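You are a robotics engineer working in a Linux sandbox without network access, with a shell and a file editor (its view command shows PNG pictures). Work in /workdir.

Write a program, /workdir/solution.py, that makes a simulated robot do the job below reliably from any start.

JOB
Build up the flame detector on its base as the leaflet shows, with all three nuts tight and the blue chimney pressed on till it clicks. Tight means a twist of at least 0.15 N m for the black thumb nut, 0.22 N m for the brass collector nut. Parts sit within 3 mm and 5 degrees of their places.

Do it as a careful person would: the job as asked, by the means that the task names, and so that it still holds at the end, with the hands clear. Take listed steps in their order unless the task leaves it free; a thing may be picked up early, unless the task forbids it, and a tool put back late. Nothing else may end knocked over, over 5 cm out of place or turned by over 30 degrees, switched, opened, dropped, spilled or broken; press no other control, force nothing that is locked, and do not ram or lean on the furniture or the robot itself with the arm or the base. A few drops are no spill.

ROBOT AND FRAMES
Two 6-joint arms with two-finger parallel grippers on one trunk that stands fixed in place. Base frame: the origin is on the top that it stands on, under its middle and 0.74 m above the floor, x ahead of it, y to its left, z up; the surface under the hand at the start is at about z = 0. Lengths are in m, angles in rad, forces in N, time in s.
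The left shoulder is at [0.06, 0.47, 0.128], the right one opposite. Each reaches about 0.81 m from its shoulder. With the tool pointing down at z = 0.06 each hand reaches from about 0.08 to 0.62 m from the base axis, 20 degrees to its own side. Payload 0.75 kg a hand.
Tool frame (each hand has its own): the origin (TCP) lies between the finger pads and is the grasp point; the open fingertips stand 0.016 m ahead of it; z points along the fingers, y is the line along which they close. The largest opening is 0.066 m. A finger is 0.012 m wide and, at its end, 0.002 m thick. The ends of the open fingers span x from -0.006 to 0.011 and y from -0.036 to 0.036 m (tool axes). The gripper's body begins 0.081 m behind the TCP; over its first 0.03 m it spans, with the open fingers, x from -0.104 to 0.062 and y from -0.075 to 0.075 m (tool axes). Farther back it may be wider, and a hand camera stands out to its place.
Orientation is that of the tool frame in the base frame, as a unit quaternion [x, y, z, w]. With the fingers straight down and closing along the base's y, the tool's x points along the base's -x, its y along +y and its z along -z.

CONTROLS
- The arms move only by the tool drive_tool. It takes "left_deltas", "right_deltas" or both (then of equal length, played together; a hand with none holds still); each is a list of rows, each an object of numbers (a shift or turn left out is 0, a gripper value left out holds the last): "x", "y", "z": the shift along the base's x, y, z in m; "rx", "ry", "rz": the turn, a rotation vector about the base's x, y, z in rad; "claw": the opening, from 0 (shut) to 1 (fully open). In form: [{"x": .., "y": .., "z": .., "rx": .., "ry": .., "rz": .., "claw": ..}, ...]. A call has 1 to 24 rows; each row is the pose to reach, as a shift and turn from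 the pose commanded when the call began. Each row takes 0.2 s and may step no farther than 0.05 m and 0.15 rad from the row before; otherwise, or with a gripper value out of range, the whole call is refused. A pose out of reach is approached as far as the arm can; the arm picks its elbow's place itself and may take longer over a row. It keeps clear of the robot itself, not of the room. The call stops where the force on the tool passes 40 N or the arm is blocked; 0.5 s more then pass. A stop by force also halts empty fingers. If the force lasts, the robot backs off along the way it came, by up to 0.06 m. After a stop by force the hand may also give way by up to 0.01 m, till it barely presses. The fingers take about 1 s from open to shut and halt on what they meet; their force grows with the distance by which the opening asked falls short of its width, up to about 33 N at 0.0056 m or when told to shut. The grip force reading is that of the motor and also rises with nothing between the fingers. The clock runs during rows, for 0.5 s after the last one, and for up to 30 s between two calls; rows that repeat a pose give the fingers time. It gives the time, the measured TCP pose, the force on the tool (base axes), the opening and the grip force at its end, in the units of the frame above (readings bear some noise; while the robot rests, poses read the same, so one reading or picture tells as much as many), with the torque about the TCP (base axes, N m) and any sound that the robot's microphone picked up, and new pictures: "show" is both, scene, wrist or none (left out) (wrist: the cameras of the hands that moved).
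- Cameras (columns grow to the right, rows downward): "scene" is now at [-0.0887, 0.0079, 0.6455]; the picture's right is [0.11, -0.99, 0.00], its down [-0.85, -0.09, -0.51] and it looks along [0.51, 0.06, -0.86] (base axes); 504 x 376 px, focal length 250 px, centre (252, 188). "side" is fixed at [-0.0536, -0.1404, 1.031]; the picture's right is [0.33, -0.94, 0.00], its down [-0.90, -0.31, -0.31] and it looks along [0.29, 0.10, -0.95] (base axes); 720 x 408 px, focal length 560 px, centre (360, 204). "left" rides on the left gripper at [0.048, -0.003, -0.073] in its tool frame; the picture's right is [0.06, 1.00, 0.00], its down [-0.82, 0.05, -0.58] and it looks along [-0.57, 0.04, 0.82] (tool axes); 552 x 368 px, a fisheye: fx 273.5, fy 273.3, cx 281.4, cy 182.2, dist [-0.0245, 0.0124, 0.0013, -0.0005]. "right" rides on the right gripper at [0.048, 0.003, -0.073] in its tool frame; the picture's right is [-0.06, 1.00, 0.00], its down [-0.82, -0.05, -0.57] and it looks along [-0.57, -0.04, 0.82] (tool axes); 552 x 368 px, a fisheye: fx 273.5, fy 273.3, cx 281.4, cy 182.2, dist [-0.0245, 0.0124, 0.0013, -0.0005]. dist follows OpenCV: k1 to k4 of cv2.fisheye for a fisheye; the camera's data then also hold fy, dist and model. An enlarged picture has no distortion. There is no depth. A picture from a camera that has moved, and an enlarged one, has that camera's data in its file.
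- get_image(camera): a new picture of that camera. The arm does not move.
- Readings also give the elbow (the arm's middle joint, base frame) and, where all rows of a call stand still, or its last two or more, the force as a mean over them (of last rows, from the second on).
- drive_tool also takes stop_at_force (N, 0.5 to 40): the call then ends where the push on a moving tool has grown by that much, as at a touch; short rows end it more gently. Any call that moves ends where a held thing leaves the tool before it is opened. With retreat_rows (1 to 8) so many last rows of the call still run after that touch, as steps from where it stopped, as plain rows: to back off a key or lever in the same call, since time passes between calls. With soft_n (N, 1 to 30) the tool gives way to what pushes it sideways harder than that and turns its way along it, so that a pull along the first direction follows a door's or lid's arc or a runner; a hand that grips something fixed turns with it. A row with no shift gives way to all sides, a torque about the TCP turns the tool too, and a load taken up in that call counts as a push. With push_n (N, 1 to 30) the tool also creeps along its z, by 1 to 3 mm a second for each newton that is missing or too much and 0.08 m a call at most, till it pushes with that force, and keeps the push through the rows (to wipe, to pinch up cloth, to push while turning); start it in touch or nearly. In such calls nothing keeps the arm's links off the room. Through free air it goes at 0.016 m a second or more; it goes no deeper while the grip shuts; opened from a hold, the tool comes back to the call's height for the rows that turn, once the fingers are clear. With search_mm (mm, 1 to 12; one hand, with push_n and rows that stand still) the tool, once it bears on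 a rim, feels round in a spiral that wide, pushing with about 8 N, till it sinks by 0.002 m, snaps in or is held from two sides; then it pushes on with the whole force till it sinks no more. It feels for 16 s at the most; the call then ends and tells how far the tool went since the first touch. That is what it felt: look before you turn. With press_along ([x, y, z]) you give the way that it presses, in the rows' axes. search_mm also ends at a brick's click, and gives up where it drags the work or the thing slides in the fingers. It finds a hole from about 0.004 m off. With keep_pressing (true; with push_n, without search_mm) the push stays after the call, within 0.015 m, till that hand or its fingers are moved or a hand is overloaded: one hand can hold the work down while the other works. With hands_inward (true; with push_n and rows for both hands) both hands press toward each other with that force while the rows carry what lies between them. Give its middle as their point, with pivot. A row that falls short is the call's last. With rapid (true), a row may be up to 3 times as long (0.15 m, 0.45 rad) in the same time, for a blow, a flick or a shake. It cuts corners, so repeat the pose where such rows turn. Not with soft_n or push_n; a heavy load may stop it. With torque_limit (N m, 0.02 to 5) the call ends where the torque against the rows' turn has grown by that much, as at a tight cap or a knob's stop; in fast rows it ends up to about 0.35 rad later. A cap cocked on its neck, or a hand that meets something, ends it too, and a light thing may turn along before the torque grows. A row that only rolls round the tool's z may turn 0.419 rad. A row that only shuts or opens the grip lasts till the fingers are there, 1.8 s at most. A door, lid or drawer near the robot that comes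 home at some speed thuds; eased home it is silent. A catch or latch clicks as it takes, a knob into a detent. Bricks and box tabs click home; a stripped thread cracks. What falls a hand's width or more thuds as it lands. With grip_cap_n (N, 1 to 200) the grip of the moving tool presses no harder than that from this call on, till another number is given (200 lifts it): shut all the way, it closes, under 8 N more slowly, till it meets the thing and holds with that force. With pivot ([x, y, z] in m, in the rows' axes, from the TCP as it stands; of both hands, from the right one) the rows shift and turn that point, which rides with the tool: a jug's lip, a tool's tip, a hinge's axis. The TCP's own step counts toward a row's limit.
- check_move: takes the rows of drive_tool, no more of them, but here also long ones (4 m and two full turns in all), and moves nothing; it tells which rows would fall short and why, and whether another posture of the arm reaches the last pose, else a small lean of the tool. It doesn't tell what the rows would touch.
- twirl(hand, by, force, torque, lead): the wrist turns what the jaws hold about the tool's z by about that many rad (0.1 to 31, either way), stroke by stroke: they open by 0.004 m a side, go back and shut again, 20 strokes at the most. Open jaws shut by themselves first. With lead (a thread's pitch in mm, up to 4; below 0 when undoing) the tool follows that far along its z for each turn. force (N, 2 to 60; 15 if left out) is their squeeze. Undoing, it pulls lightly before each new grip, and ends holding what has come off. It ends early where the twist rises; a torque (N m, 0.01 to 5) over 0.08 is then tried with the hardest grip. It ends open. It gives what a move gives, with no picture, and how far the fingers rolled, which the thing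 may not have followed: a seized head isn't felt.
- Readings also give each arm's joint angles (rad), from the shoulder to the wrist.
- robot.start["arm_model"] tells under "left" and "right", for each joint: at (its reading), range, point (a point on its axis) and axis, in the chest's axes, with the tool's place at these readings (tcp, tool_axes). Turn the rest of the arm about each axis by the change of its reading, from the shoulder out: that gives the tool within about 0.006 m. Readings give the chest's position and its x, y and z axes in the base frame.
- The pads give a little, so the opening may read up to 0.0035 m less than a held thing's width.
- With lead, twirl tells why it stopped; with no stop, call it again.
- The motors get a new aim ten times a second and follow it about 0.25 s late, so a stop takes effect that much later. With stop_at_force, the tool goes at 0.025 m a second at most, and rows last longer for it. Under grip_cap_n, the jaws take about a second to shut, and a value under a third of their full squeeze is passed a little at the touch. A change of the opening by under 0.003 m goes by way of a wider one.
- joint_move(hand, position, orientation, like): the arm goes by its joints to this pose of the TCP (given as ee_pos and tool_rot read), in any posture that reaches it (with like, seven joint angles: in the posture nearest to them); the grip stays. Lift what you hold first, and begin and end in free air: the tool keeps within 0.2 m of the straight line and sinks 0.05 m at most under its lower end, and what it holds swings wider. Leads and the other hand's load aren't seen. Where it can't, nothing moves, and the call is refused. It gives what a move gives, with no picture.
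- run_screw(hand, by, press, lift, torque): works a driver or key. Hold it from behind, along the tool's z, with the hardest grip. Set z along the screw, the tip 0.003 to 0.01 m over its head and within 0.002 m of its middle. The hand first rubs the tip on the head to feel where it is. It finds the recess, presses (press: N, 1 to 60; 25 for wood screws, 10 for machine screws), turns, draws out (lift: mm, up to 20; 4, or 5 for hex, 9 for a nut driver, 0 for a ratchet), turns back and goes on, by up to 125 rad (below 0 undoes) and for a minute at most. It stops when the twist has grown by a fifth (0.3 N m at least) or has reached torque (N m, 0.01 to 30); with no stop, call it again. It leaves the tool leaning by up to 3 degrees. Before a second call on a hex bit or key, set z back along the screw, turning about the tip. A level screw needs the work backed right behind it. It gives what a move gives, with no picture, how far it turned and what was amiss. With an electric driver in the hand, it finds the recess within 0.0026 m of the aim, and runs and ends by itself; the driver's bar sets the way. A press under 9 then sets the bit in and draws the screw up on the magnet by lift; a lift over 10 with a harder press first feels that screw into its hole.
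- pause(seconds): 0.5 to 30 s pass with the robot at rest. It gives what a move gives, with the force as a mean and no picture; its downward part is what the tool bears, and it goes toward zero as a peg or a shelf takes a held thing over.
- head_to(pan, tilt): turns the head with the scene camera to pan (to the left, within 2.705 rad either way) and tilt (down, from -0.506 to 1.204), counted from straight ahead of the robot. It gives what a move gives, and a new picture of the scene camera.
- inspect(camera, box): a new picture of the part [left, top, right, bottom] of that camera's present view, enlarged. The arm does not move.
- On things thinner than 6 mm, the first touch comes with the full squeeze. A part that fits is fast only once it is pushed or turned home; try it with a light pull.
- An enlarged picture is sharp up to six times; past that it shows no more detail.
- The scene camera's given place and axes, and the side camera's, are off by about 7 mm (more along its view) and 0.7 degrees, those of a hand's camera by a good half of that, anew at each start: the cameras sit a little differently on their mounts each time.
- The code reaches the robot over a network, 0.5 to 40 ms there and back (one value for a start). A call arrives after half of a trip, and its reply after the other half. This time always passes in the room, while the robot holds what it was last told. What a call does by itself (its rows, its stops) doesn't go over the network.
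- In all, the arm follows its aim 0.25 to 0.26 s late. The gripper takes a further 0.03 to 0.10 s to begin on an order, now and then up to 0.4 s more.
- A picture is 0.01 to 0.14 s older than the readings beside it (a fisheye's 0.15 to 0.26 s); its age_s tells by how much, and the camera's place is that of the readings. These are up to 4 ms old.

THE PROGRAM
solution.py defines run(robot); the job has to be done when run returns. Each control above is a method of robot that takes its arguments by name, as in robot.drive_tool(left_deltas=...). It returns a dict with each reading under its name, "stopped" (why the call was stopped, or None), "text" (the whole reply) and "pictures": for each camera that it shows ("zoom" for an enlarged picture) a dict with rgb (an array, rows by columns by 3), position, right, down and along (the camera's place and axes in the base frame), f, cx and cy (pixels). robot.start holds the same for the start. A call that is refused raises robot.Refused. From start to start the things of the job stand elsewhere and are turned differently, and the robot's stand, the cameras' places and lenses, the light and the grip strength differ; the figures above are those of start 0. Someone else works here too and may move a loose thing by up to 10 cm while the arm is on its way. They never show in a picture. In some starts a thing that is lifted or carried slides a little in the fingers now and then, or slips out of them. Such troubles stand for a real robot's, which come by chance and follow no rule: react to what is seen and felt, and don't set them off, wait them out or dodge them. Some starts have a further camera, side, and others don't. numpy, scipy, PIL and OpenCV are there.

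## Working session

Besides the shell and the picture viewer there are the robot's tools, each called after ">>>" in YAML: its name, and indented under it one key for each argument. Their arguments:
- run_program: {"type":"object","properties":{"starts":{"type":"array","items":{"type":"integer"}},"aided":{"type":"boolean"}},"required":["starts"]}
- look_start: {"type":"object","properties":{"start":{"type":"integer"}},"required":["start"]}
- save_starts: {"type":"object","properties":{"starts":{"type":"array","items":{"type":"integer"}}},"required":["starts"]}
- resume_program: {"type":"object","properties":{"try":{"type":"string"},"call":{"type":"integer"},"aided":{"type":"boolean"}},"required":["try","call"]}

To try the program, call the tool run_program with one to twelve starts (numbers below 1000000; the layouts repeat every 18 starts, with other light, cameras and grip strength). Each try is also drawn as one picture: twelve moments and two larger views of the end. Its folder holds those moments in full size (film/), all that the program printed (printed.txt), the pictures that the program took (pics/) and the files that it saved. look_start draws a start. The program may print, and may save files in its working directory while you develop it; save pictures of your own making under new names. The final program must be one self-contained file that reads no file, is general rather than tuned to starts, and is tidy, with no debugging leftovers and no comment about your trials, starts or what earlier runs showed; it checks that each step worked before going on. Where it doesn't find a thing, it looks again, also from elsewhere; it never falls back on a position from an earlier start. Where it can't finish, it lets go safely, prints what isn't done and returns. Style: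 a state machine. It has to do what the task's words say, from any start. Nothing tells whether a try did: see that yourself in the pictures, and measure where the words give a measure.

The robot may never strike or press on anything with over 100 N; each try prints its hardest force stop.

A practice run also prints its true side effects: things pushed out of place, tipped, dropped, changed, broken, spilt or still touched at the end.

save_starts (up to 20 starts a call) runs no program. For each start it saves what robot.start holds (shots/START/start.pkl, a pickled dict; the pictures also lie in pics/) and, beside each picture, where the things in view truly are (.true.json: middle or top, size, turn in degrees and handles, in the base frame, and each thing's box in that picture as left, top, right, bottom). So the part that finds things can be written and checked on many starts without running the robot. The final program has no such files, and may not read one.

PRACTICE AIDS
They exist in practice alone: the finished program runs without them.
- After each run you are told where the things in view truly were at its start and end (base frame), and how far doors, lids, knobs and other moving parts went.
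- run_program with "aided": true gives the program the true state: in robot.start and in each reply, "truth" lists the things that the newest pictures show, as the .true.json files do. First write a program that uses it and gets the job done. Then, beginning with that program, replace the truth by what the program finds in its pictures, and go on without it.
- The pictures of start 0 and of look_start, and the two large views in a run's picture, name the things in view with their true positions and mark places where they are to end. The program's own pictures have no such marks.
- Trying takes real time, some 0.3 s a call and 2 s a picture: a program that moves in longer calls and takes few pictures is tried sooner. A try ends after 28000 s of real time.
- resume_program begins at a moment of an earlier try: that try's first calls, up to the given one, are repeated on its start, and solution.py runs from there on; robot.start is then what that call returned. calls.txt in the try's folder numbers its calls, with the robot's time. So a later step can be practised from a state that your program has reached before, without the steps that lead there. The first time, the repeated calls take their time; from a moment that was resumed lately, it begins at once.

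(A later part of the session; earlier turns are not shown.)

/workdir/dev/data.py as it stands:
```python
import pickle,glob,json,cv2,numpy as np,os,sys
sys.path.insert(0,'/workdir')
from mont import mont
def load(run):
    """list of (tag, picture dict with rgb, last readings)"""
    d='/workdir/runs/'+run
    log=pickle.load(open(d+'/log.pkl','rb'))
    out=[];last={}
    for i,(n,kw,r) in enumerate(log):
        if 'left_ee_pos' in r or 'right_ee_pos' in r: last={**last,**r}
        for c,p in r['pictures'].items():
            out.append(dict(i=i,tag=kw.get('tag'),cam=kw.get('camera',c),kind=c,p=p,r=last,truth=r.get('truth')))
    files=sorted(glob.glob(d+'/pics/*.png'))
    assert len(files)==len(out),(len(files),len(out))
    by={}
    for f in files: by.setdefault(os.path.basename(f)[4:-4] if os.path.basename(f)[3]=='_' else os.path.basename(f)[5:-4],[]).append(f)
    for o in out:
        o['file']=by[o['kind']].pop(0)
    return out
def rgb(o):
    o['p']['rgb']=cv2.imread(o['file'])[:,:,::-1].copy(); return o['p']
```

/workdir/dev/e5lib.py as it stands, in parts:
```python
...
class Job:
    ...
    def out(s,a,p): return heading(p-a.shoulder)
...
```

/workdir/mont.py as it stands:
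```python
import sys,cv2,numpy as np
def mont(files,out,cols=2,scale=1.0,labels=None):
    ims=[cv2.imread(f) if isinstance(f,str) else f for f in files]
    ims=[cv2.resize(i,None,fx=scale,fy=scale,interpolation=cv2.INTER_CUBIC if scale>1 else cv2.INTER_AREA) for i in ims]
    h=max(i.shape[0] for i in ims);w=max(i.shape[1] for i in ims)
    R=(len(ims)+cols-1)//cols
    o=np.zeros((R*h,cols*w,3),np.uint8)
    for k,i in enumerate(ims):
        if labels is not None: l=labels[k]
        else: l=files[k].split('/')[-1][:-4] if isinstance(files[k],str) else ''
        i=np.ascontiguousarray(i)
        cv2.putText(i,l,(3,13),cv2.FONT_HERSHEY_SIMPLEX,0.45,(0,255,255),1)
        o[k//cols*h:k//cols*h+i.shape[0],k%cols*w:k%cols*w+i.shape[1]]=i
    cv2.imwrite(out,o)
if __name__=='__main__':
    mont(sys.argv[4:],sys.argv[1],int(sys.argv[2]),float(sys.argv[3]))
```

View /workdir/start0/pics/000_scene.png

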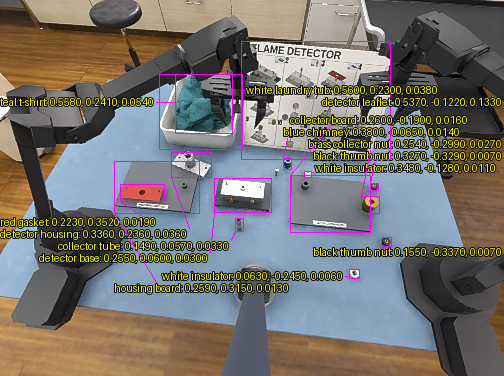

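```bash
cd /workdir && ls runs runs/009_start3 runs/005_start0 shots/0 shots/0/pics && cat runs/009_start3/printed.txt | cut -c1-260
```

```text
runs:
002_start0
003_start0
004_start0
004_start1
005_start0
005_start4
005_start6
005_start7
005_start8
006_start0
006_start1
006_start11
006_start3
006_start5
006_start9
007_start14
007_start9
008_start14
009_start0
009_start1
009_start21
009_start3

runs/005_start0:
calls.txt
film
film.png
log.pkl
pics
printed.txt
solution.py

runs/009_start3:
006_base.jpg
008_base.jpg
010_base.jpg
013_base.jpg
016_jet.jpg
018_jet.jpg
023_jet_held.jpg
026_base.jpg
028_jet_held.jpg
029_base.jpg
036_jet_in.jpg
040_base.jpg
041_jet_check.jpg
044_gasket.jpg
046_gasket.jpg
051_gasket_held.jpg
054_base.jpg
056_gasket_held.jpg
057_base.jpg
063_gasket_in.jpg
067_base.jpg
068_gasket_check.jpg
071_housing.jpg
073_housing.jpg
079_housing_held.jpg
082_base.jpg
084_housing_held.jpg
085_base.jpg
091_housing_in.jpg
095_base.jpg
096_housing_check.jpg
102_base.jpg
104_base.jpg
106_base.jpg
109_base.jpg
112_thumb.jpg
114_thumb.jpg
119_thumb_held.jpg
122_base.jpg
124_thumb_held.jpg
125_base.jpg
131_thumb_in.jpg
176_base.jpg
177_thumb_check.jpg
180_insulator.jpg
182_insulator.jpg
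188_insulator_held.jpg
191_base.jpg
193_insulator_held.jpg
194_base.jpg
198_insulator_in.jpg
202_base.jpg
203_insulator_check.jpg
205_tube.jpg
207_tube.jpg
212_tube_held.jpg
214_base.jpg
216_tube_held.jpg
217_base.jpg
224_tube_in.jpg
228_base.jpg
229_tube_check.jpg
231_insulator.jpg
233_insulator.jpg
238_insulator_held.jpg
240_base.jpg
242_insulator_held.jpg
243_base.jpg
250_insulator_in.jpg
254_base.jpg
255_insulator_check.jpg
257_brass.jpg
259_brass.jpg
264_brass_held.jpg
267_base.jpg
269_brass_held.jpg
270_base.jpg
275_brass_in.jpg
284_base.jpg
285_brass_check.jpg
288_chimney.jpg
290_chimney.jpg
295_chimney_held.jpg
298_base.jpg
300_chimney_held.jpg
301_base.jpg
312_chimney_in.jpg
316_base.jpg
317_chimney_check.jpg
calls.txt
film
film.png
log.pkl
pics
printed.txt
solution.py

shots/0:
pics
start.pkl

shots/0/pics:
000_left.json
000_left.png
000_left.true.json
000_right.json
000_right.png
000_right.true.json
000_scene.json
000_scene.png
000_scene.true.json
000_side.json
000_side.png
000_side.true.json
fingers 0.8894740889644227 [ 1.4  -2.69 -4.48]
6 base left 0.73 [-6.75 -4.21  4.61] [-2.68  4.65  5.32]
offsets [-1.11  0.84 -0.66  4.13  0.88  2.9 ] rms 0.4878764705493704
8 base left 0.78 [-0.06  0.66 -0.98] [0.   0.01 0.09]
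offsets [-1.11  0.83 -0.75  4.12  0.97  2.95] rms 0.4229295698072363
10 base left 0.68 [ 0.52  0.33 -1.05] [-0.06 -1.02  0.06]
offsets [-0.91  0.91 -0.96  3.73  1.19  3.29] rms 0.5005417855345569
13 base left 0.76 [0.27 0.25 0.22] [ 0.07 -0.33 -0.06]
offsets [-0.86  0.93 -0.98  3.64  1.2   3.34] rms 0.4607167041589394
16 jet 0.41 [  3.01  -0.09 -10.49] [ 0.34  2.44 -4.97]
18 jet 0.4 [-1.62 -1.31  2.89] [-0.29 -0.98 -0.51]
  at grasp [-0.92 -0.95 -0.64] [-0.27  0.05 -0.29]
  shut 8.9 [-0.42 -0.58  0.15]
23 held jet 0.57 p [ 2.32 -0.34 33.53] axis [-0.25  1.54] change [ 1.21  1.35 -4.3 ] [-0.08 -0.39 -1.54] w 8.9
26 base left 0.76 [-0.7   0.51 -0.72] [-0.23  0.33  0.05]
28 held jet 0.52 p [ 2.51 -0.34 33.18] axis [-0.21  1.4 ] change [ 0.18  0.   -0.35] [-0.14 -0.02 -0.97] w 8.9
29 base left 0.76 [-0.59  0.25 -0.48] [-0.28  0.32  0.07]
  aligned [-0.38  0.76 -0.92] [ 0.14  0.05 -0.01]
33   lowered 46 [-0.26  0.33  0.2 ] [-0.02  0.01  0.05] [-0.3 -1.7  2.2] 8.9
      ([205, 11, 72], -42.0, 0) []
34   lowered 40 [-0.42  0.51 -0.97] [ 0.15  0.02 -0.05] [ 0.4 -1.7  1.9] 8.9
      ([205, 11, 67], -42.0, 1) []
35   lowered 29 [-0.56  0.78 -2.15] [0.29 0.18 0.21] [ 0.4 -3.2 11.4] 8.9
      ([205, 11, 58], -42.0, 1) []
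36 in jet 0.44 p [ 2.36 -0.24 33.87] axis [-0.57  1.3 ] change [-0.15  0.1   0.69] [-0.1   0.34  1.2 ] w 8.9
40 base left 0.8 [-0.92  0.49 -0.41] [-0.09  0.52 -0.03]
41 CHECK jet 0.43 [ 1.21 -1.48 -4.05] [ 0.16 -0.42 45.61]
offsets [-0.96  0.98 -1.11  3.86  1.29  3.19] rms 0.40470452996558814
44 gasket 0.87 [ 0.36 -0.14  2.14] [0.02 0.15 0.19]
46 gasket 0.85 [-0.13 -0.44 -0.3 ] [-0.08  0.11 -0.03]
  at grasp [ 0.05 -0.63  0.82] [-0.2   0.14  0.03]
  shut 45.8 [ 0.53 -1.04  2.78]
51 held gasket 0.76 p [-0.3   0.05 10.81] axis [ 0.45 -0.38] change [-0.21 -0.48  0.59] [-0.25 -0.18  0.05] w 45.8
54 base left 0.68 [-0.29 -0.11  0.08] [-0.04  0.41 -0.04]
56 held gasket 0.79 p [-0.22  0.1  10.56] axis [ 0.35 -0.29] change [ 0.09  0.04 -0.25] [0.1  0.1  0.02] w 45.8
57 base left 0.68 [-0.03 -0.09 -1.  ] [-0.03  0.39  0.01]
  aligned [-0.95 -0.45 -0.38] [-0.15 -0.12 -0.01]
61   lowered 53 [-0.29  0.2   0.33] [ 0.11  0.1  -0.  ] [-1.1 -0.8  1.7] 45.8
      ([206, 10, 57], -90.0, 1) []
62   lowered 45 [-0.18 -0.09 -1.56] [0.04 0.16 0.06] [-0.6  0.1  7. ] 45.6
      ([206, 10, 51], -90.0, 1) []
63 in gasket 0.69 p [-0.24  0.15 10.16] axis [ 0.97 -1.16] change [-0.03  0.05 -0.4 ] [-0.87 -0.62 -0.16] w 45.6
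67 base left 0.67 [-0.68  0.38 -0.12] [0.09 0.43 0.07]
68 CHECK gasket 0.84 [ 0.09 -0.29 -0.16] [-0.34 -0.32  0.05]
offsets [-1.02  0.95 -1.07  3.99  1.25  3.09] rms 0.374600913320565
71 housing 0.74 [-2.6  -1.99  1.73] [-0.19 -0.41  0.29]
73 housing 0.02 [1.84 5.13 2.23] [-0.17 -0.   -2.48]
  at grasp [-0.83  0.66 -0.05] [-0.05  0.07  0.11]
  shut 0.0 [-0.92 -0.15  0.95]
79 held housing 0.22 p [-1.56 -3.22 49.4 ] axis [1.92 5.02] change [-3.46 -3.61 -1.64] [ 4.94 -2.   -0.87] w 0.0
82 base left 0.62 [-1.27 -0.21  0.59] [-0.17  1.94  0.11]
84 held housing 0.45 p [-0.38 -0.09 50.81] axis [2.66 5.59] change [1.18 3.14 1.41] [ 0.56 -0.76  0.19] w 0.0
85 base left 0.6 [-0.42  0.49 -3.12] [0.03 0.32 0.32]
  aligned [ 0.24  0.09 -0.18] [ 0.15 -0.08  0.15]
88   lowered 53 [-0.96 -0.54  0.63] [-0.18  0.27 -0.06] [-0.8  0.8  2. ] 0.0
      ([59, 157, 26], 98.0, 0) []
89   lowered 46 [ 0.43 -0.34  2.06] [-0.07 -0.09 -0.05] [ 1.  -1.4  2.5] 0.0
      ([59, 157, 26], 98.0, 0) []
90   lowered 41 [-0.17 -0.03 -2.13] [ 0.04 -0.06 -0.04] [ 0.8 -0.4  2.3] 0.0
      ([59, 157, 26], 98.0, 0) []
91 in housing 0.52 p [-0.13 -0.54 50.77] axis [2.92 6.01] change [ 0.24 -0.45 -0.03] [ 0.41 -0.29  0.25] w 0.0
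95 base left 0.74 [ 0.39  0.06 -0.1 ] [-0.33  0.14  0.1 ]
96 CHECK housing 0.33 [ 2.21 13.27  2.1 ] [ 0.84 -0.56 -0.07]
offsets [-1.13  0.93 -1.08  4.19  1.26  2.97] rms 0.5351267835675635
fingers 0.897478822779355 [1.81 1.27 0.63]
102 base right 0.45 [2.25 5.63 0.47] [ 1.58 -1.76  0.99]
offsets [0. 0. 0. 0. 0. 0.] rms 0.0
104 base right 0.53 [ 5.81  3.4  -0.22] [ 0.29 -2.41  0.15]
offsets [-0.83  0.03 -0.11  2.11  1.04 -0.94] rms 0.2575904718862188
106 base right 0.46 [-0.96 -0.22 -2.94] [-0.46  1.05  0.06]
offsets [-0.83  0.03 -0.11  2.11  1.04 -0.94] rms 0.25759047192481305
109 base right 0.49 [ 1.47  0.11 -3.44] [-0.6  -0.89 -0.05]
offsets [-0.83  0.03 -0.11  2.11  1.04 -0.94] rms 0.25759047192481305
112 thumb 0.59 [-0.54  0.54 -1.47] [-0.51 -0.15  0.13]
114 thumb 0.51 [-0.62  0.31  0.79] [-0.18  0.37 -0.4 ]
  at grasp [ 0.01  0.09 -0.29] [-0.19 -0.05  0.16]
  shut 21.1 [0.51 0.58 0.7 ]
119 held thumb 0.55 p [-0.54 -0.11 21.21] axis [-0.34 -0.  ] change [-0.04  0.1  -0.09] [-0.47 -0.36  0.  ] w 21.1
122 base right 0.53 [-0.4  -0.07 -1.02] [0.03 0.23 0.03]
124 held thumb 0.56 p [-0.56 -0.15 21.23] axis [-0.41  0.12] change [-0.02 -0.04  0.03] [ 0.12  0.07 -0.  ] w 21.1
125 base right 0.5 [-0.54  0.45 -1.61] [-0.12  0.06  0.12]
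  aligned [ 2.69 -0.21 -1.18] [-0.1  -0.25  0.03]
129   lowered 55 [ 1.15 -0.39 -0.45] [ 0.09 -0.06 -0.15] [-0.9 -0.7  5.9] 21.1
      ([213, -39, 65], 138.0, 0) []
130   lowered 52 [ 1.25 -0.4  -3.45] [ 0.09 -0.06 -0.15] [-1.2 -2.  13.1] 21.1
      ([213, -39, 65], 138.0, 0) []
131 in thumb 0.53 p [-0.32 -0.2  21.38] axis [-1.11  0.43] change [ 0.25 -0.05  0.15] [ 0.31  0.71 -0.  ] w 21.1
133 0 232.0 nut ([213, -39, 65], 61.0, 0) base ([205, 9, 30], -90.0) d [ 0.22  0.05 -0.36] F [-0.7 -3.9  5.6] M 0.01 w 21.3 11.6 []
134 1 235.9 nut ([213, -39, 65], -16.0, 0) base ([205, 9, 30], -90.0) d [-0.51 -1.15 -4.92] F [-1.  -1.9 -0.3] M 0.01 w 20.9 8.6 []
135 2 239.8 nut ([213, -39, 64], -97.0, 0) base ([205, 9, 30], -90.0) d [-0.63 -1.23 -7.08] F [-0.3  3.4  1.7] M 0.02 w 21.1 9.0 []
136 3 243.6 nut ([213, -39, 64], -176.0, 0) base ([205, 9, 30], -90.0) d [-1.56 -2.71 -8.84] F [-1.6 -1.   5.1] M 0.07 w 20.6 9.8 []
137 4 247.5 nut ([213, -39, 64], 108.0, 0) base ([205, 9, 30], -90.0) d [-0.11 -0.62 -9.27] F [-0.1  3.4  1.7] M -0.02 w 20.7 8.0 []
138 5 251.2 nut ([212, -39, 64], 34.0, 0) base ([205, 9, 30], -90.0) d [-1.86 -2.8  -9.63] F [-1.1 -0.9  4.7] M 0.02 w 20.6 9.8 []
139 6 255.1 nut ([212, -39, 63], -42.0, 0) base ([205, 9, 30], -90.0) d [-0.51 -0.91 -9.85] F [-0.2  3.4  0.2] M -0.01 w 20.7 8.0 []
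140 7 259.0 nut ([212, -39, 63], -115.0, 0) base ([204, 9, 30], -90.0) d [ -2.37  -3.6  -10.92] F [-1.8 -1.   1.5] M -0.01 w 20.5 7.7 []
141 8 262.9 nut ([212, -39, 63], 168.0, 0) base ([204, 9, 30], -90.0) d [ -0.41  -1.11 -10.76] F [-0.1  5.   0.1] M 0.02 w 20.8 8.8 []
142 9 266.5 nut ([212, -39, 63], 94.0, 0) base ([204, 9, 30], -90.0) d [ -1.75  -3.01 -11.44] F [-1.5 -0.6  5.3] M -0.01 w 20.8 8.0 []
143 10 270.6 nut ([212, -39, 63], 19.0, 0) base ([204, 9, 30], -90.0) d [ -0.61  -0.92 -10.96] F [0.1 3.9 2.9] M -0.04 w 20.8 8.8 []
144 11 274.4 nut ([212, -39, 62], -56.0, 0) base ([204, 9, 30], -90.0) d [ -2.15  -3.31 -11.64] F [-2.  -0.5  5.9] M -0.03 w 20.6 9.5 []
145 12 278.3 nut ([212, -39, 62], -131.0, 0) base ([204, 9, 30], -90.0) d [ -0.71  -1.11 -11.06] F [0.8 3.1 2.2] M 0.01 w 21.0 9.1 []
146 13 282.2 nut ([212, -39, 62], 146.0, 0) base ([204, 9, 30], -90.0) d [ -1.23  -2.1  -11.33] F [-0.7  2.9  4.4] M -0.02 w 21.5 8.1 []
147 14 286.1 nut ([212, -39, 62], 78.0, 0) base ([204, 9, 30], -90.0) d [ -0.61  -1.03 -10.58] F [0.8 2.2 4.2] M -0.01 w 20.8 8.8 []
148 15 290.0 nut ([212, -39, 62], 1.0, 0) base ([204, 9, 30], -90.0) d [ -1.74  -2.8  -11.93] F [-0.4  0.9  3.4] M 0.02 w 21.3 7.7 []
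149 16 293.9 nut ([212, -39, 61], -71.0, 0) base ([204, 9, 30], -90.0) d [ -0.6   -1.02 -11.76] F [0.4 3.2 4.4] M -0.02 w 20.9 8.8 []
150 17 297.8 nut ([212, -39, 61], -149.0, 0) base ([204, 9, 30], -90.0) d [ -1.85  -2.91 -12.44] F [-1.   0.6  3.7] M -0.02 w 20.7 9.2 []
151 18 302.1 nut ([212, -39, 61], 139.0, 0) base ([204, 9, 30], -91.0) d [ -0.81  -1.33 -12.27] F [0.9 2.7 5. ] M 0.03 w 20.7 8.6 []
152 19 305.9 nut ([212, -39, 61], 64.0, 0) base ([204, 9, 30], -91.0) d [ -2.26  -3.39 -13.11] F [-2.4 -2.7  2.8] M 0.02 w 20.6 8.5 []
153 20 310.1 nut ([212, -39, 61], -12.0, 0) base ([204, 9, 30], -91.0) d [ -0.92  -1.11 -12.84] F [0.6 2.  1.4] M -0.01 w 20.7 8.2 []
154 21 314.5 nut ([212, -39, 60], -73.0, 0) base ([204, 9, 30], -91.0) d [ -0.59  -0.72 -13.66] F [ 1.4  3.9 -0.9] M 0.04 w 20.6 9.3 []
155 22 318.8 nut ([212, -39, 60], -155.0, 0) base ([204, 9, 30], -91.0) d [ -1.41  -2.21 -13.65] F [-0.9  0.8  1.1] M 0.05 w 21.3 8.0 []
156 23 322.9 nut ([212, -39, 60], 138.0, 0) base ([204, 9, 30], -91.0) d [ -1.21  -1.72 -13.05] F [-0.1  2.2  1.3] M 0.04 w 20.5 8.5 []
157 24 327.2 nut ([212, -39, 60], 77.0, 0) base ([204, 9, 30], -91.0) d [ -0.98  -1.35 -14.2 ] F [1.  4.  3.9] M 0.04 w 20.4 9.3 []
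158 25 331.4 nut ([212, -39, 60], 3.0, 0) base ([204, 9, 30], -91.0) d [ -2.25  -3.39 -13.91] F [-2.7 -2.6  1.5] M 0.01 w 20.5 9.3 []
159 26 335.3 nut ([212, -39, 59], -72.0, 0) base ([204, 9, 30], -91.0) d [ -0.88  -1.12 -13.77] F [0.9 3.6 0.8] M -0.02 w 20.5 8.7 []
160 27 339.6 nut ([212, -39, 59], -146.0, 0) base ([204, 9, 30], -91.0) d [ -2.44  -3.6  -14.23] F [-2.1 -1.8  6.1] M 0.01 w 20.4 10.0 []
161 28 343.4 nut ([212, -39, 59], 148.0, 0) base ([204, 9, 30], -91.0) d [ -1.52  -2.53 -14.66] F [-1.1 -0.7  4.9] M 0.08 w 21.3 9.5 []
162 29 347.8 nut ([212, -39, 59], 143.0, 0) base ([204, 9, 30], -91.0) d [ -1.29  -2.14 -16.18] F [0.8 3.9 0.2] M 0.12 w 19.4 9.7 []
163 30 351.9 nut ([212, -39, 59], 142.0, 0) base ([204, 9, 30], -91.0) d [ -0.98  -1.42 -15.26] F [0.5 1.9 0.1] M 0.08 w 21.3 8.8 []
166 grip 357.2 nut ([212, -39, 59], 142.0, 0) base ([204, 9, 30], -91.0) d [  1.36  -2.5  -13.23] F [-0.5 -3.1  0. ] M 0.0 w 20.5 32.3 []
  #167 STOPPED drive_tool stopped in row 4 (right hand): the torque grew by the amount asked; the commanded pose is now the measured one
167 ('tight', 0.15, np.float64(136.1)) 358.7 nut ([212, -39, 59], 142.0, 0) base ([204, 9, 30], -91.0) d [  1.45  -2.71 -13.13] F [-0.6 -0.2 -0.3] M -0.03 w 20.5 33.1 ['stopped in row 4 (right hand): the torque grew by the amount asked; the commanded pose is n
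168 grip 359.7 nut ([212, -39, 59], 142.0, 0) base ([204, 9, 30], -91.0) d [  1.45  -2.71 -13.13] F [-0.4 -1.4  0.9] M -0.03 w 20.4 32.8 []
  #169 STOPPED drive_tool stopped in row 18 (right hand): the torque grew by the amount asked; the commanded pose is now the measured one
169 ('tight', 0.25, np.float64(118.9)) 366.9 nut ([212, -39, 59], 137.0, 0) base ([204, 9, 30], -91.0) d [  0.66  -2.57 -13.2 ] F [-0.6 -1.6  0.2] M 0.03 w 20.4 33.2 ['stopped in row 18 (right hand): the torque grew by the amount asked; the commanded pose is n
170 grip 367.8 nut ([212, -39, 59], 137.0, 0) base ([204, 9, 30], -91.0) d [  0.66  -2.57 -13.2 ] F [ 0.1 -0.6  0.4] M -0.02 w 20.4 33.4 []
  #171 STOPPED drive_tool stopped in row 14 (right hand): the torque grew by the amount asked; the commanded pose is now the measured one
171 ('tight', 0.35, np.float64(106.8)) 372.8 nut ([212, -39, 59], 137.0, 0) base ([204, 9, 30], -91.0) d [  0.81  -4.39 -12.91] F [-0.5 -0.3  0.3] M -0.02 w 20.2 33.0 ['stopped in row 14 (right hand): the torque grew by the amount asked; the commanded pose is 
172 open 373.9 nut ([212, -39, 59], 137.0, 0) base ([204, 9, 30], -91.0) d [  0.41  -4.49 -12.81] F [-1.  -2.3 -1.3] M 0.0 w 33.8 0.0 []
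176 base right 0.49 [-1.4   0.09 -2.6 ] [-0.48 -0.05 -0.41]
177 CHECK thumb 0.49 [ 0.37 -0.55  2.77] [-0.24 -0.4   0.07]
offsets [-0.82 -0.08 -0.11  2.03  1.08 -0.86] rms 0.24202182911346345
180 insulator 0.74 [-2.24 -0.06  0.96] [-0.43 -0.34 -0.04]
182 insulator 0.69 [-0.29  0.47  0.23] [-0.01  0.25 -0.11]
  at grasp [-0.4  -0.09 -0.57] [ 0.11 -0.12  0.21]
  shut 20.099999999999998 [-0.13  0.13  0.44]
188 held insulator 0.6 p [ 0.11 -0.09 22.49] axis [-0.14  0.34] change [-0.03 -0.1  -0.07] [-0.09 -0.1  -0.  ] w 20.099999999999998
191 base right 0.44 [-0.03 -1.28  1.36] [-0.16 -0.12 -0.9 ]
193 held insulator 0.59 p [ 0.18 -0.08 22.4 ] axis [-0.26  0.37] change [ 0.07  0.01 -0.09] [0.03 0.12 0.  ] w 20.099999999999998
194 base right 0.49 [-0.06 -1.12  1.47] [-0.15 -0.07 -0.79]
  aligned [-0.39 -0.08  0.63] [ 0.3   0.03 -0.11]
196   lowered 92 [-0.3  -0.01 -0.47] [ 0.3   0.03 -0.07] [0.3 1.  0.9] 20.099999999999998
      ([205, 9, 102], -156.0, 0) []
197   lowered 87 [-0.13  0.06  0.93] [ 0.05 -0.   -0.03] [1.5 1.5 1.4] 20.099999999999998
      ([205, 9, 95], -156.0, 0) []
198 in insulator 0.58 p [ 0.16 -0.08 22.43] axis [-0.24  0.38] change [-0.02 -0.    0.02] [ 0.01 -0.02 -0.  ] w 20.099999999999998
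202 base right 0.47 [-0.02 -1.21  1.28] [-0.1  -0.12 -0.84]
203 CHECK insulator 0.07 [-1.01 -7.31  1.02] [ 0.4   2.49 -0.01]
offsets [-0.82 -0.08 -0.11  2.03  1.08 -0.86] rms 0.2420218291790181
205 tube 0.55 [ 0.64  0.29 -1.11] [-0.21 -0.41 -0.05]
207 tube 0.5 [0.24 0.63 0.45] [ 0.88 -0.79  0.59]
  at grasp [ 0.59  0.1  -1.34] [-0.1   0.08  0.23]
  shut 10.399999999999999 [ 0.98 -0.03 -0.08]
212 held tube 0.48 p [-0.44  0.38 59.38] axis [-0.89 -0.74] change [0.57 1.98 0.33] [-1.52  2.29 -0.01] w 10.399999999999999
214 base right 0.36 [ 0.82 -1.6   1.61] [-0.28 -0.52 -0.89]
216 held tube 0.52 p [-0.37  0.27 59.39] axis [-1.03 -0.45] change [ 0.07 -0.11  0.01] [ 0.29  0.14 -0.01] w 10.399999999999999
217 base right 0.35 [ 0.38 -1.76  1.66] [-0.27 -0.42 -0.97]
  aligned [-0.14 -0.65 -3.17] [-0.34  0.3   0.09]
221   lowered 97 [ 2.2  -0.73  0.45] [ 0.06 -0.26  0.14] [ 0.4 -0.3  1.6] 10.399999999999999
      ([201, 8, 135], 107.0, 1) []
222   lowered 85 [1.48 0.29 4.35] [ 0.57 -0.17 -0.34] [0.4 0.8 0.5] 10.399999999999999
      ([202, 7, 119], 107.0, 0) []
223   lowered 62 [-0.22 -0.15 -2.92] [-0.08 -0.06 -0.06] [0.6 1.8 1.5] 10.399999999999999
      ([205, 7, 103], 107.0, 1) []
224 in tube 0.49 p [-0.51  0.05 59.61] axis [-0.93 -0.32] change [-0.14 -0.22  0.22] [ 0.13 -0.1  -0.  ] w 10.399999999999999
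228 base right 0.48 [ 0.03 -1.34  1.53] [-0.18 -0.23 -0.84]
229 CHECK tube 0.6 [ 0.99  0.75 -3.92] [ 1.41 -0.42  0.05]
offsets [-0.82 -0.08 -0.11  2.03  1.08 -0.86] rms 0.2420218291790181
231 insulator 0.71 [-0.61  2.16  1.88] [ 0.28 -0.14 -0.  ]
233 insulator 0.61 [-0.3   0.26  0.18] [-0.03  0.07  0.02]
  at grasp [ 0.27 -1.36 -0.34] [ 0.   -0.14 -0.16]
  shut 20.5 [ 0.72 -0.55  0.98]
238 held insulator 0.58 p [ 0.69 -0.06 22.09] axis [0.07 0.18] change [0.07 0.6  0.07] [0.04 0.07 0.  ] w 20.5
240 base right 0.4 [ 0.16 -1.01  1.35] [ 0.16 -0.04 -0.87]
242 held insulator 0.56 p [ 0.72 -0.03 22.05] axis [0.06 0.13] change [ 0.03  0.03 -0.04] [-0.06  0.01 -0.  ] w 20.5
243 base right 0.4 [ 0.48 -1.65  1.15] [-0.03  0.06 -0.95]
  aligned [-0.53 -0.12 -1.82] [-0.09  0.18 -0.01]
247   lowered 125 [-0.15  0.35  1.06] [0.39 0.11 0.13] [0.9 1.2 2.1] 20.5
      ([206, 8, 132], 48.0, 0) []
248   lowered 115 [0.23 0.41 1.05] [ 0.21 -0.03  0.11] [1.5 2.8 1.2] 20.5
      ([205, 7, 122], 47.0, 0) []
249   lowered 101 [ 0.26 -0.41 -1.42] [-0.18  0.13  0.04] [0.9 1.2 1.5] 20.5
      ([205, 8, 111], 48.0, 0) []
250 in insulator 0.41 p [ 0.66 -0.06 22.29] axis [-0.1   0.14] change [-0.06 -0.02  0.25] [0.02 0.16 0.  ] w 20.5
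254 base right 0.46 [ 0.29 -1.63  1.29] [-0.26 -0.2  -0.94]
255 CHECK insulator 0.59 [ 0.36 -0.56 -1.89] [ 0.13 -0.28  0.01]
offsets [-0.82 -0.08 -0.11  2.03  1.08 -0.86] rms 0.2420218291790181
257 brass 0.55 [-0.21  0.38 -2.12] [-1.68  0.51 -0.08]
259 brass 0.44 [-0.2   0.22  0.97] [ 0.1   0.1  -0.25]
  at grasp [-0.09 -0.53 -1.31] [-0.24  0.14 -0.15]
  shut 36.8 [ 0.4  -0.23 -0.41]
264 held brass 0.51 p [ 1.11 -0.19 33.87] axis [-1.9   0.07] change [-0.09  0.32 -0.53] [-0.03 -0.07  0.  ] w 36.8
267 base right 0.53 [ 0.57 -2.14  0.56] [-0.35 -0.82 -0.76]
269 held brass 0.48 p [ 1.06 -0.21 33.9 ] axis [-1.92  0.08] change [-0.05 -0.02  0.03] [ 0.01  0.02 -0.  ] w 36.8
270 base right 0.61 [ 0.25 -1.65  0.67] [-0.37 -0.82 -0.69]
  aligned [-0.2  -0.29  1.03] [0.03 0.17 0.14]
272   lowered 100 [ 1.01 -0.19  0.55] [ 0.4  -0.39  0.16] [-0.1  1.8  1.7] 36.8
      ([203, 8, 121], 34.0, 1) []
273   lowered 94 [ 1.06 -0.14  4.39] [ 0.14 -0.13 -0.12] [1.1 3.  1.3] 36.8
      ([203, 8, 111], 34.0, 1) []
274   lowered 90 [ 1.12 -0.17  0.58] [ 0.24 -0.18 -0.12] [ 1.1  3.3 -0.8] 36.8
      ([203, 8, 111], 34.0, 1) []
275 in brass 0.48 p [ 1.07 -0.19 33.88] axis [-1.93  0.05] change [ 0.01  0.01 -0.01] [-0.04  0.01  0.  ] w 36.8
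277 0 532.2 nut ([203, 6, 114], -86.0, 2) base ([204, 9, 30], -91.0) d [ 1.84 -1.58  3.56] F [-1.9 -6.2 -3.4] M 0.02 w 37.3 11.1 []
278 1 537.1 nut ([203, 9, 102], 152.0, 1) base ([204, 9, 30], -91.0) d [1.48 1.53 0.23] F [1.9 6.9 4.8] M 0.02 w 37.3 8.2 []
279 2 542.0 nut ([205, 9, 102], 27.0, 2) base ([204, 9, 30], -91.0) d [0.78 0.93 0.61] F [0.7 4.3 4. ] M 0.0 w 36.5 8.4 []
280 3 548.6 nut ([104, 134, 19], -54.0, 90) base ([204, 9, 30], -91.0) d [ 2.76 -0.17 -4.68] F [2.3 6.3 1.8] M -0.03 w 0.1 0.0 []
284 base right 0.58 [ 0.7  -1.    1.34] [ 0.   -0.48 -0.99]
285 CHECK brass 0.05 [-3.31 -7.52  2.11] [ 0.78 -0.93  0.02]
offsets [-1.05  0.04 -0.2   2.46  1.03 -1.54] rms 0.43906913426288463
288 chimney 0.79 [-1.76  0.04  0.46] [-0.3   0.14 -0.  ]
290 chimney 0.79 [-0.08  0.35  0.05] [ 0.04  0.   -0.01]
  at grasp [-0.56 -0.84  0.33] [-0.12 -0.04  0.19]
  shut 18.4 [-0.16 -0.34  1.22]
295 held chimney 0.69 p [-0.08 -0.04 24.56] axis [ 0.03 -0.09] change [-0.46  0.21 -0.22] [-0.3 -0.1  0. ] w 18.4
298 base right 0.45 [-0.02 -0.64  0.93] [ 0.03 -0.06 -0.46]
300 held chimney 0.69 p [-0.04 -0.06 24.49] axis [ 0.   -0.07] change [ 0.04 -0.02 -0.07] [ 0.03  0.03 -0.  ] w 18.4
301 base right 0.43 [ 0.18 -0.53  0.7 ] [-0.09  0.06 -0.41]
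  aligned [-0.75  0.09 -0.08] [-0.1   0.13  0.11]
305   lowered 126 [ 0.84 -0.06  0.62] [ 0.21 -0.5   0.14] [-0.4 -3.   0.3] 18.4
      ([204, 9, 142], 118.0, 1) []
306   lowered 122 [0.33 0.14 2.87] [ 0.26 -0.18  0.03] [0.5 3.2 0.9] 18.4
      ([205, 9, 136], 118.0, 0) []
307   lowered 119 [-0.4  -0.55  2.41] [-0.03  0.04 -0.09] [1.6 3.  1.7] 18.4
      ([205, 9, 133], 118.0, 0) []
308   lowered 116 [-0.4  -0.46 -0.49] [-0.03  0.04 -0.09] [1.6 2.6 1.5] 18.4
      ([205, 9, 133], 118.0, 0) []
309   lowered 113 [-0.19  0.83  2.31] [ 0.38  0.05 -0.06] [2.  5.3 1.4] 18.4
      ([205, 8, 128], 118.0, 0) []
310   lowered 110 [ 0.    0.53 -0.69] [ 0.22  0.08 -0.05] [-0.1  1.3  0.3] 18.4
      ([205, 8, 128], 118.0, 0) []
311   lowered 106 [ 0.36 -0.7  -0.02] [-0.06 -0.12 -0.01] [1.6 5.2 0.9] 18.4
      ([204, 9, 123], 118.0, 0) []
312 in chimney 0.7 p [-0.07 -0.05 24.57] axis [-0.04 -0.11] change [-0.03  0.01  0.08] [-0.04  0.04 -0.  ] w 18.4
316 base right 0.49 [ 0.15 -0.86  0.95] [-0.14  0.03 -0.39]
317 CHECK chimney 0.09 [-1.66 -3.04 -4.09] [-1.8   0.48  0.05]
offsets [-1.05  0.04 -0.2   2.46  1.03 -1.54] rms 0.43906913427538896
calls 319 wall 889 cpu 26
```

```bash
cd /workdir && python3 mont.py /tmp/m.png 4 0.8 shots/{1,2,4,5,6,7,8,10,12,13,15,16}/pics/000_scene.png && python3 - <<'E'
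import json,glob
for s in range(18):
    T=json.load(open(f'/workdir/shots/{s}/pics/000_scene.true.json'))
    T=T if isinstance(T,list) else T.get('things',T)
    d={}
    for t in T: d.setdefault(t['name'],[]).append(t)
    def f(n): return ' '.join('%d,%d,%d/%d'%(*[round(1e3*v) for v in t['centre']],t.get('tilt',0)) for t in d.get(n,[]))
    print(s,'jet',f('flame jet'),'| gask',f('red gasket'),'| hb',f('housing board'),'| cb',f('collector board'),'| leaf',f('detector leaflet'),'| tub',f('white laundry tub'), [n for n in d if n not in('flame jet','red gasket','housing board','collector board','detector leaflet','white laundry tub','detector base','detector housing','black thumb nut','white insulator','collector tube','brass collector nut','blue chimney')])
E
```

```text
0 jet 338,-33,20/0 | gask 223,352,19/0 | hb 259,315,13/0 | cb 260,-190,16/0 | leaf 537,-122,133/0 | tub 560,230,38/0 ['teal t-shirt']
1 jet 128,-146,20/0 | gask 219,250,19/0 | hb 255,212,13/0 | cb 260,-290,16/0 | leaf 571,-238,133/0 | tub 560,130,38/0 ['teal t-shirt']
2 jet 336,107,20/0 | gask 221,350,19/0 | hb 262,318,13/0 | cb 260,-190,16/0 | leaf 546,-159,133/0 | tub 560,230,38/0 ['teal t-shirt']
3 jet 320,282,20/0 | gask 174,313,19/0 | hb 210,275,13/0 | cb 210,-240,16/0 | leaf 463,-191,133/0 | tub 510,180,38/0 ['teal t-shirt']
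4 jet 370,-68,20/0 | gask 224,348,19/0 | hb 260,310,13/0 | cb 260,-190,16/0 | leaf 527,-178,133/0 | tub 560,230,38/0 ['teal t-shirt']
5 jet 169,314,20/0 | gask 223,244,19/0 | hb 260,207,13/0 | cb 260,-290,16/0 | leaf 532,-248,133/0 | tub 560,130,38/0 ['teal t-shirt']
6 jet 367,123,20/0 | gask 221,304,19/0 | hb 254,264,13/0 | cb 260,-240,16/0 | leaf 554,-199,133/0 | tub 560,180,38/0 ['teal t-shirt']
7 jet 145,227,20/0 | gask 234,357,19/0 | hb 265,315,13/0 | cb 260,-190,16/0 | leaf 555,-160,133/0 | tub 560,230,38/0 ['teal t-shirt']
8 jet 155,271,20/0 | gask 224,348,19/0 | hb 260,310,13/0 | cb 260,-190,16/0 | leaf 532,-131,133/0 | tub 560,230,38/0 ['teal t-shirt']
9 jet 193,207,30/0 | gask 174,298,19/0 | hb 210,260,13/0 | cb 210,-240,16/0 | leaf 512,-180,133/0 | tub 510,180,38/0 ['teal t-shirt']
10 jet 379,-69,20/0 | gask 231,240,19/0 | hb 267,202,13/0 | cb 260,-290,16/0 | leaf 528,-254,133/0 | tub 560,130,38/0 ['teal t-shirt']
11 jet 370,-36,20/0 | gask 237,353,19/0 | hb 270,313,13/0 | cb 260,-190,16/0 | leaf 522,-163,133/0 | tub 560,230,38/0 ['teal t-shirt']
12 jet 292,207,20/0 | gask 234,358,19/0 | hb 273,324,13/0 | cb 260,-190,16/0 | leaf 538,-153,133/0 | tub 560,230,38/0 ['teal t-shirt']
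13 jet 244,289,30/0 | gask 237,367,19/0 | hb 272,328,13/0 | cb 260,-190,16/0 | leaf 541,-171,133/0 | tub 560,230,38/0 ['teal t-shirt']
14 jet 176,256,20/0 | gask 224,348,19/0 | hb 260,310,13/0 | cb 260,-190,16/0 | leaf 539,-176,133/0 | tub 560,230,38/0 ['teal t-shirt']
15 jet 165,-104,20/0 | gask 219,244,19/0 | hb 254,206,13/0 | cb 260,-290,16/0 | leaf 543,-264,133/0 | tub 560,130,38/0 ['teal t-shirt']
16 jet 216,437,20/0 | gask 224,348,19/0 | hb 260,310,13/0 | cb 260,-190,16/0 | leaf 527,-131,133/0 | tub 560,230,38/0 ['teal t-shirt']
17 jet 148,333,20/0 | gask 224,348,19/0 | hb 260,310,13/0 | cb 264,-204,16/0 | leaf 557,-152,133/0 | tub 560,230,38/0 ['teal t-shirt']
```

View /tmp/m.png

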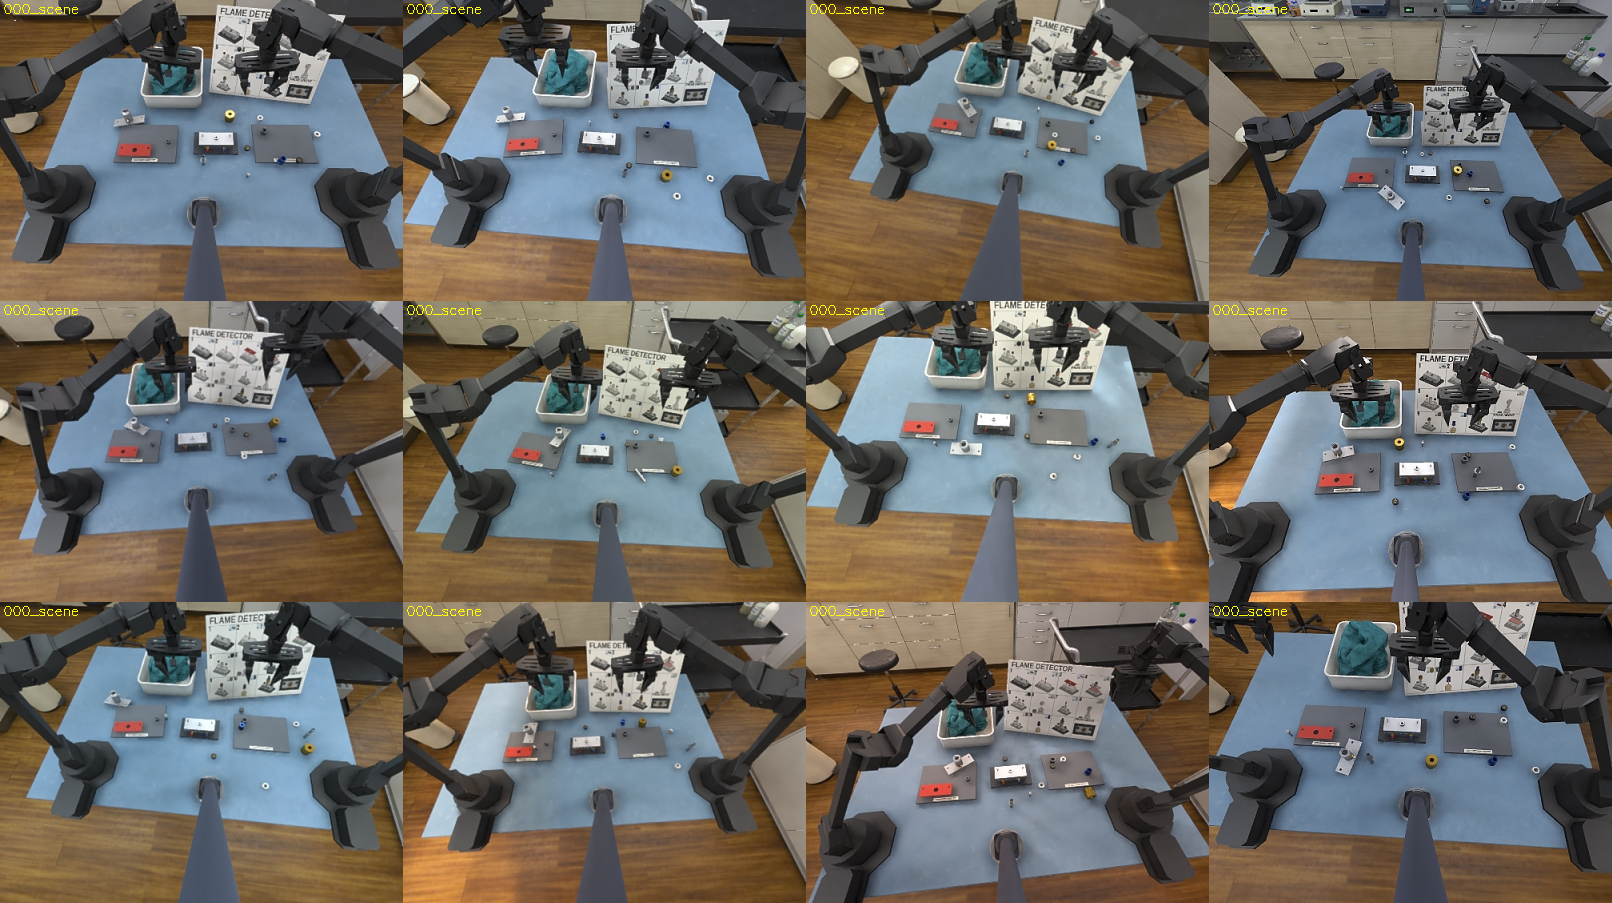

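```bash
cd /workdir && cat dev/dimfit.py && cat > /tmp/a.py <<'E'
import sys; sys.path.insert(0,'/workdir/dev')
from data import *
L=load('009_start3'); by={o['i']:o for o in L}
mont_files=[by[i]['file'] for i in (18,23,41,114,119,177,207,212,259,264)]
print(' '.join(mont_files))
E
python3 mont.py /tmp/m.png 5 0.62 $(python3 /tmp/a.py)
```

```text
import sys
from data import *
for f in ('a_geometry','c_vision'): exec(open(f'/workdir/src/{f}.py').read())
def view_of(o): p=rgb(o); return View(p,camera_pose(p))
def draw(view,items,scale=1,screens=()):
    im=cv2.resize(view.rgb[:,:,::-1],None,fx=scale,fy=scale,interpolation=cv2.INTER_CUBIC).copy()
    for k,(body,T) in enumerate(items):
        _,px,n=outline(view,body,T,screens,step=4)
        if len(px)==0: continue
        off,cl=nearest_edges(view,px,n,2)
        for p,o,c in zip(px,off,cl):
            q=(p+0.5)*scale-0.5
            cv2.circle(im,(int(q[0]*16),int(q[1]*16)),12,(0,255,0) if c>0.4 and abs(o)<1 else (0,0,255),-1,cv2.LINE_AA,4)
    return im
def dimfit(make,P,sig,views,Ts,reaches,belief=None,screens=None):
    names=[n for n in P if sig.get(n,sig['*'])>0]; P=dict(P); P0=dict(P); Ts=list(Ts)
    belief=spread(0.05,0.5) if belief is None else belief
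    for reach in reaches:
        body=make(P); bodies=[make({**P,n:P[n]+1e-4}) for n in names]
        A=np.diag([1/sig.get(n,sig['*'])**2 for n in names]); b=A@np.array([P0[n]-P[n] for n in names]); sup=[]
        for k,v in enumerate(views):
            sc=screens[k] if screens else ()
            f=fit([v],body,Ts[k],belief,sc,reaches=(reach,)); T=Ts[k]=f.T; sup.append(f.support)
            eye=apply(inv(T),v.eye); sp=5*max(v.depth(T[:3,3]),0.03)/v.f
            all0,_=body.edges(eye,sp); W=apply(T,all0)
            pts,px,nn=outline(v,body,T,sc)
            from scipy.spatial import cKDTree
            idx=cKDTree(W).query(pts)[1]
            off,cl=nearest_edges(v,px,nn,reach); sh=pixel_shifts(v,pts,nn)
            Jp=np.c_[sh,np.cross(pts-T[:3,3],sh)]
            Jd=[]
            for bb in bodies:
                a1=bb.edges(eye,sp)[0]
                Jd.append(((a1-all0)[idx]@T[:3,:3].T*sh).sum(1)/1e-4 if len(a1)==len(all0) else np.zeros(len(idx)))
            Jd=np.array(Jd).T; w=cl/(1+(off/(0.45*reach))**2)**2/1.5**2
            Hpp=Jp.T@(w[:,None]*Jp)+belief; Hpd=Jp.T@(w[:,None]*Jd); K=np.linalg.solve(Hpp,Hpd)
            A+=Jd.T@(w[:,None]*Jd)-Hpd.T@K; b+=Jd.T@(w*off)-K.T@(Jp.T@(w*off))
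        d=np.linalg.solve(A,b)
        for n,x in zip(names,d): P[n]+=x
    sd=np.sqrt(np.diag(np.linalg.inv(A)))
    print('support',np.round(sup,2)); print({n:f'{P[n]:.2f}~{s:.2f}' for n,s in zip(names,sd)})
    return P,Ts
```

View /tmp/m.png

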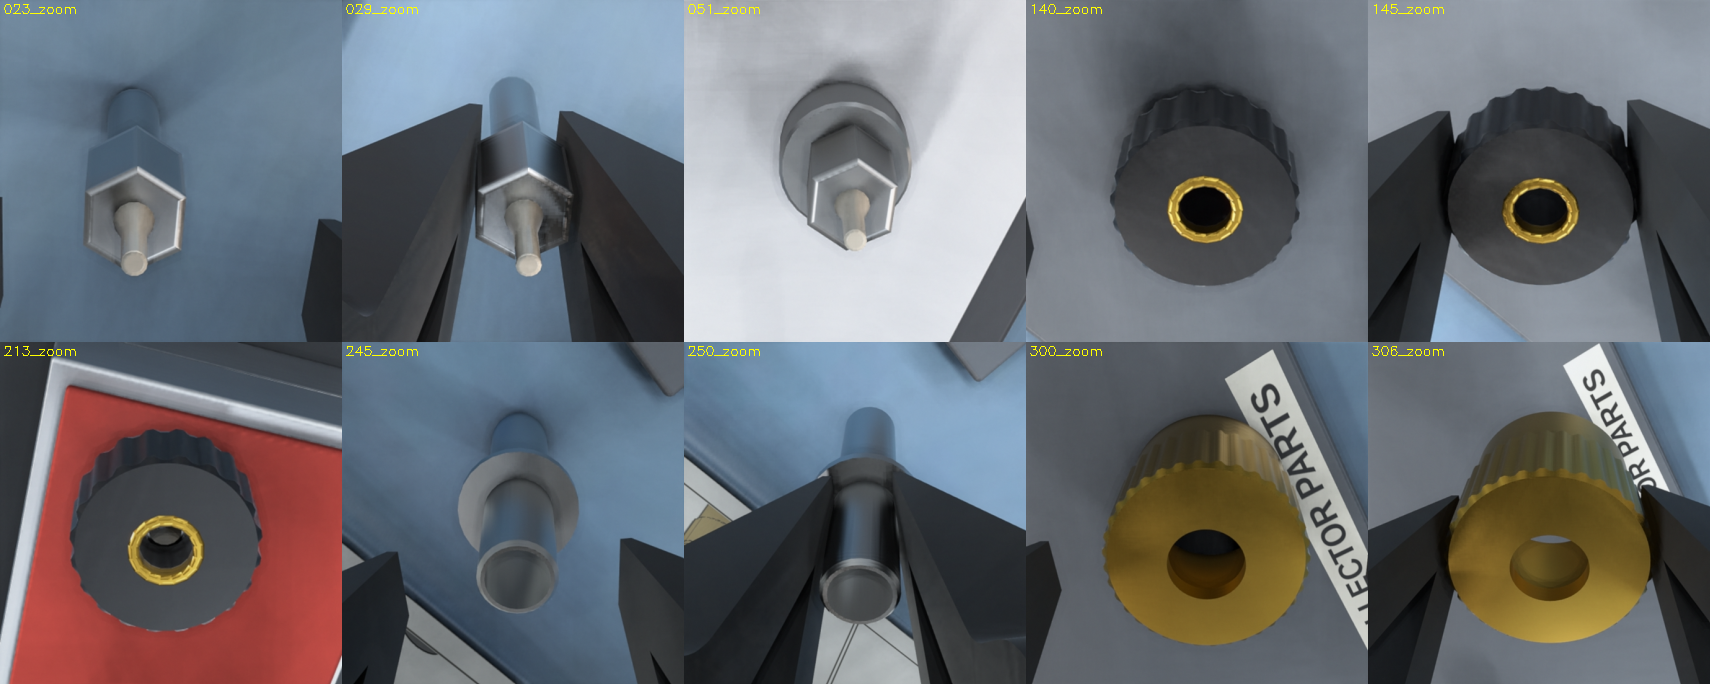

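```bash
cd /workdir && cat > /tmp/a.py <<'E'
import sys; sys.path.insert(0,'/workdir/dev')
from data import *
import pickle
for run in ('009_start3','009_start21','007_start14','007_start9'):
    log=pickle.load(open(f'/workdir/runs/{run}/log.pkl','rb'))
    last=None;out=[]
    for i,(n,kw,r) in enumerate(log):
        for t in r.get('truth',[]) or []:
            if t['name']=='flame jet':
                v=[round(1e3*x) for x in t['centre']]+[t['yaw'],t['tilt']]
                if v!=last and i<60: out.append((i,v))
                last=v
    print(run,out[-7:])
for t in log[0][2]['truth']: print(t['name'],t['size'])
E
python3 /tmp/a.py; python3 mont.py /tmp/m.png 4 0.8 runs/009_start3/{018_jet,023_jet_held,036_jet_in,041_jet_check}.jpg
```

```text
009_start3 [(33, [205, 11, 72, -42.0, 0]), (34, [205, 11, 67, -42.0, 1]), (35, [205, 11, 58, -42.0, 1]), (37, [206, 10, 55, -43.0, 5]), (38, [205, 10, 52, -44.0, 0]), (55, [205, 10, 52, -36.0, 0]), (59, [205, 10, 52, -35.0, 0])]
009_start21 [(30, [204, 12, 77, -42.0, 0]), (31, [206, 12, 79, -41.0, 1]), (32, [206, 13, 72, -41.0, 0]), (33, [207, 11, 72, -41.0, 5]), (34, [205, 10, 56, -38.0, 1]), (36, [204, 10, 54, -33.0, 4]), (37, [205, 10, 52, -26.0, 0])]
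007_start14 [(34, [255, 61, 62, -34.0, 0]), (35, [255, 61, 57, -34.0, 1]), (37, [255, 60, 52, -35.0, 0]), (54, [255, 59, 52, -36.0, 3]), (57, [255, 59, 52, -36.0, 0]), (58, [255, 60, 52, -35.0, 0]), (59, [255, 59, 52, -35.0, 0])]
007_start9 [(29, [207, 13, 73, 16.0, 0]), (30, [206, 12, 72, 16.0, 4]), (31, [205, 8, 63, 15.0, 8]), (32, [205, 9, 60, 14.0, 6]), (34, [205, 10, 52, 6.0, 0]), (51, [206, 10, 52, 5.0, 5]), (54, [205, 10, 52, 16.0, 0])]
flame jet [0.01, 0.01, 0.04]
red gasket [0.116, 0.046, 0.002]
detector housing [0.116, 0.05, 0.052]
white insulator [0.022, 0.022, 0.012]
collector tube [0.021, 0.021, 0.065]
white insulator [0.022, 0.022, 0.012]
black thumb nut [0.022, 0.022, 0.014]
black thumb nut [0.022, 0.022, 0.014]
brass collector nut [0.038, 0.038, 0.034]
blue chimney [0.024, 0.024, 0.028]Traceback (most recent call last):
  File "/tmp/a.py", line 14, in <module>
    for t in log[0][2]['truth']: print(t['name'],t['size'])
                                                 ~^^^^^^^^
KeyError: 'size'
```

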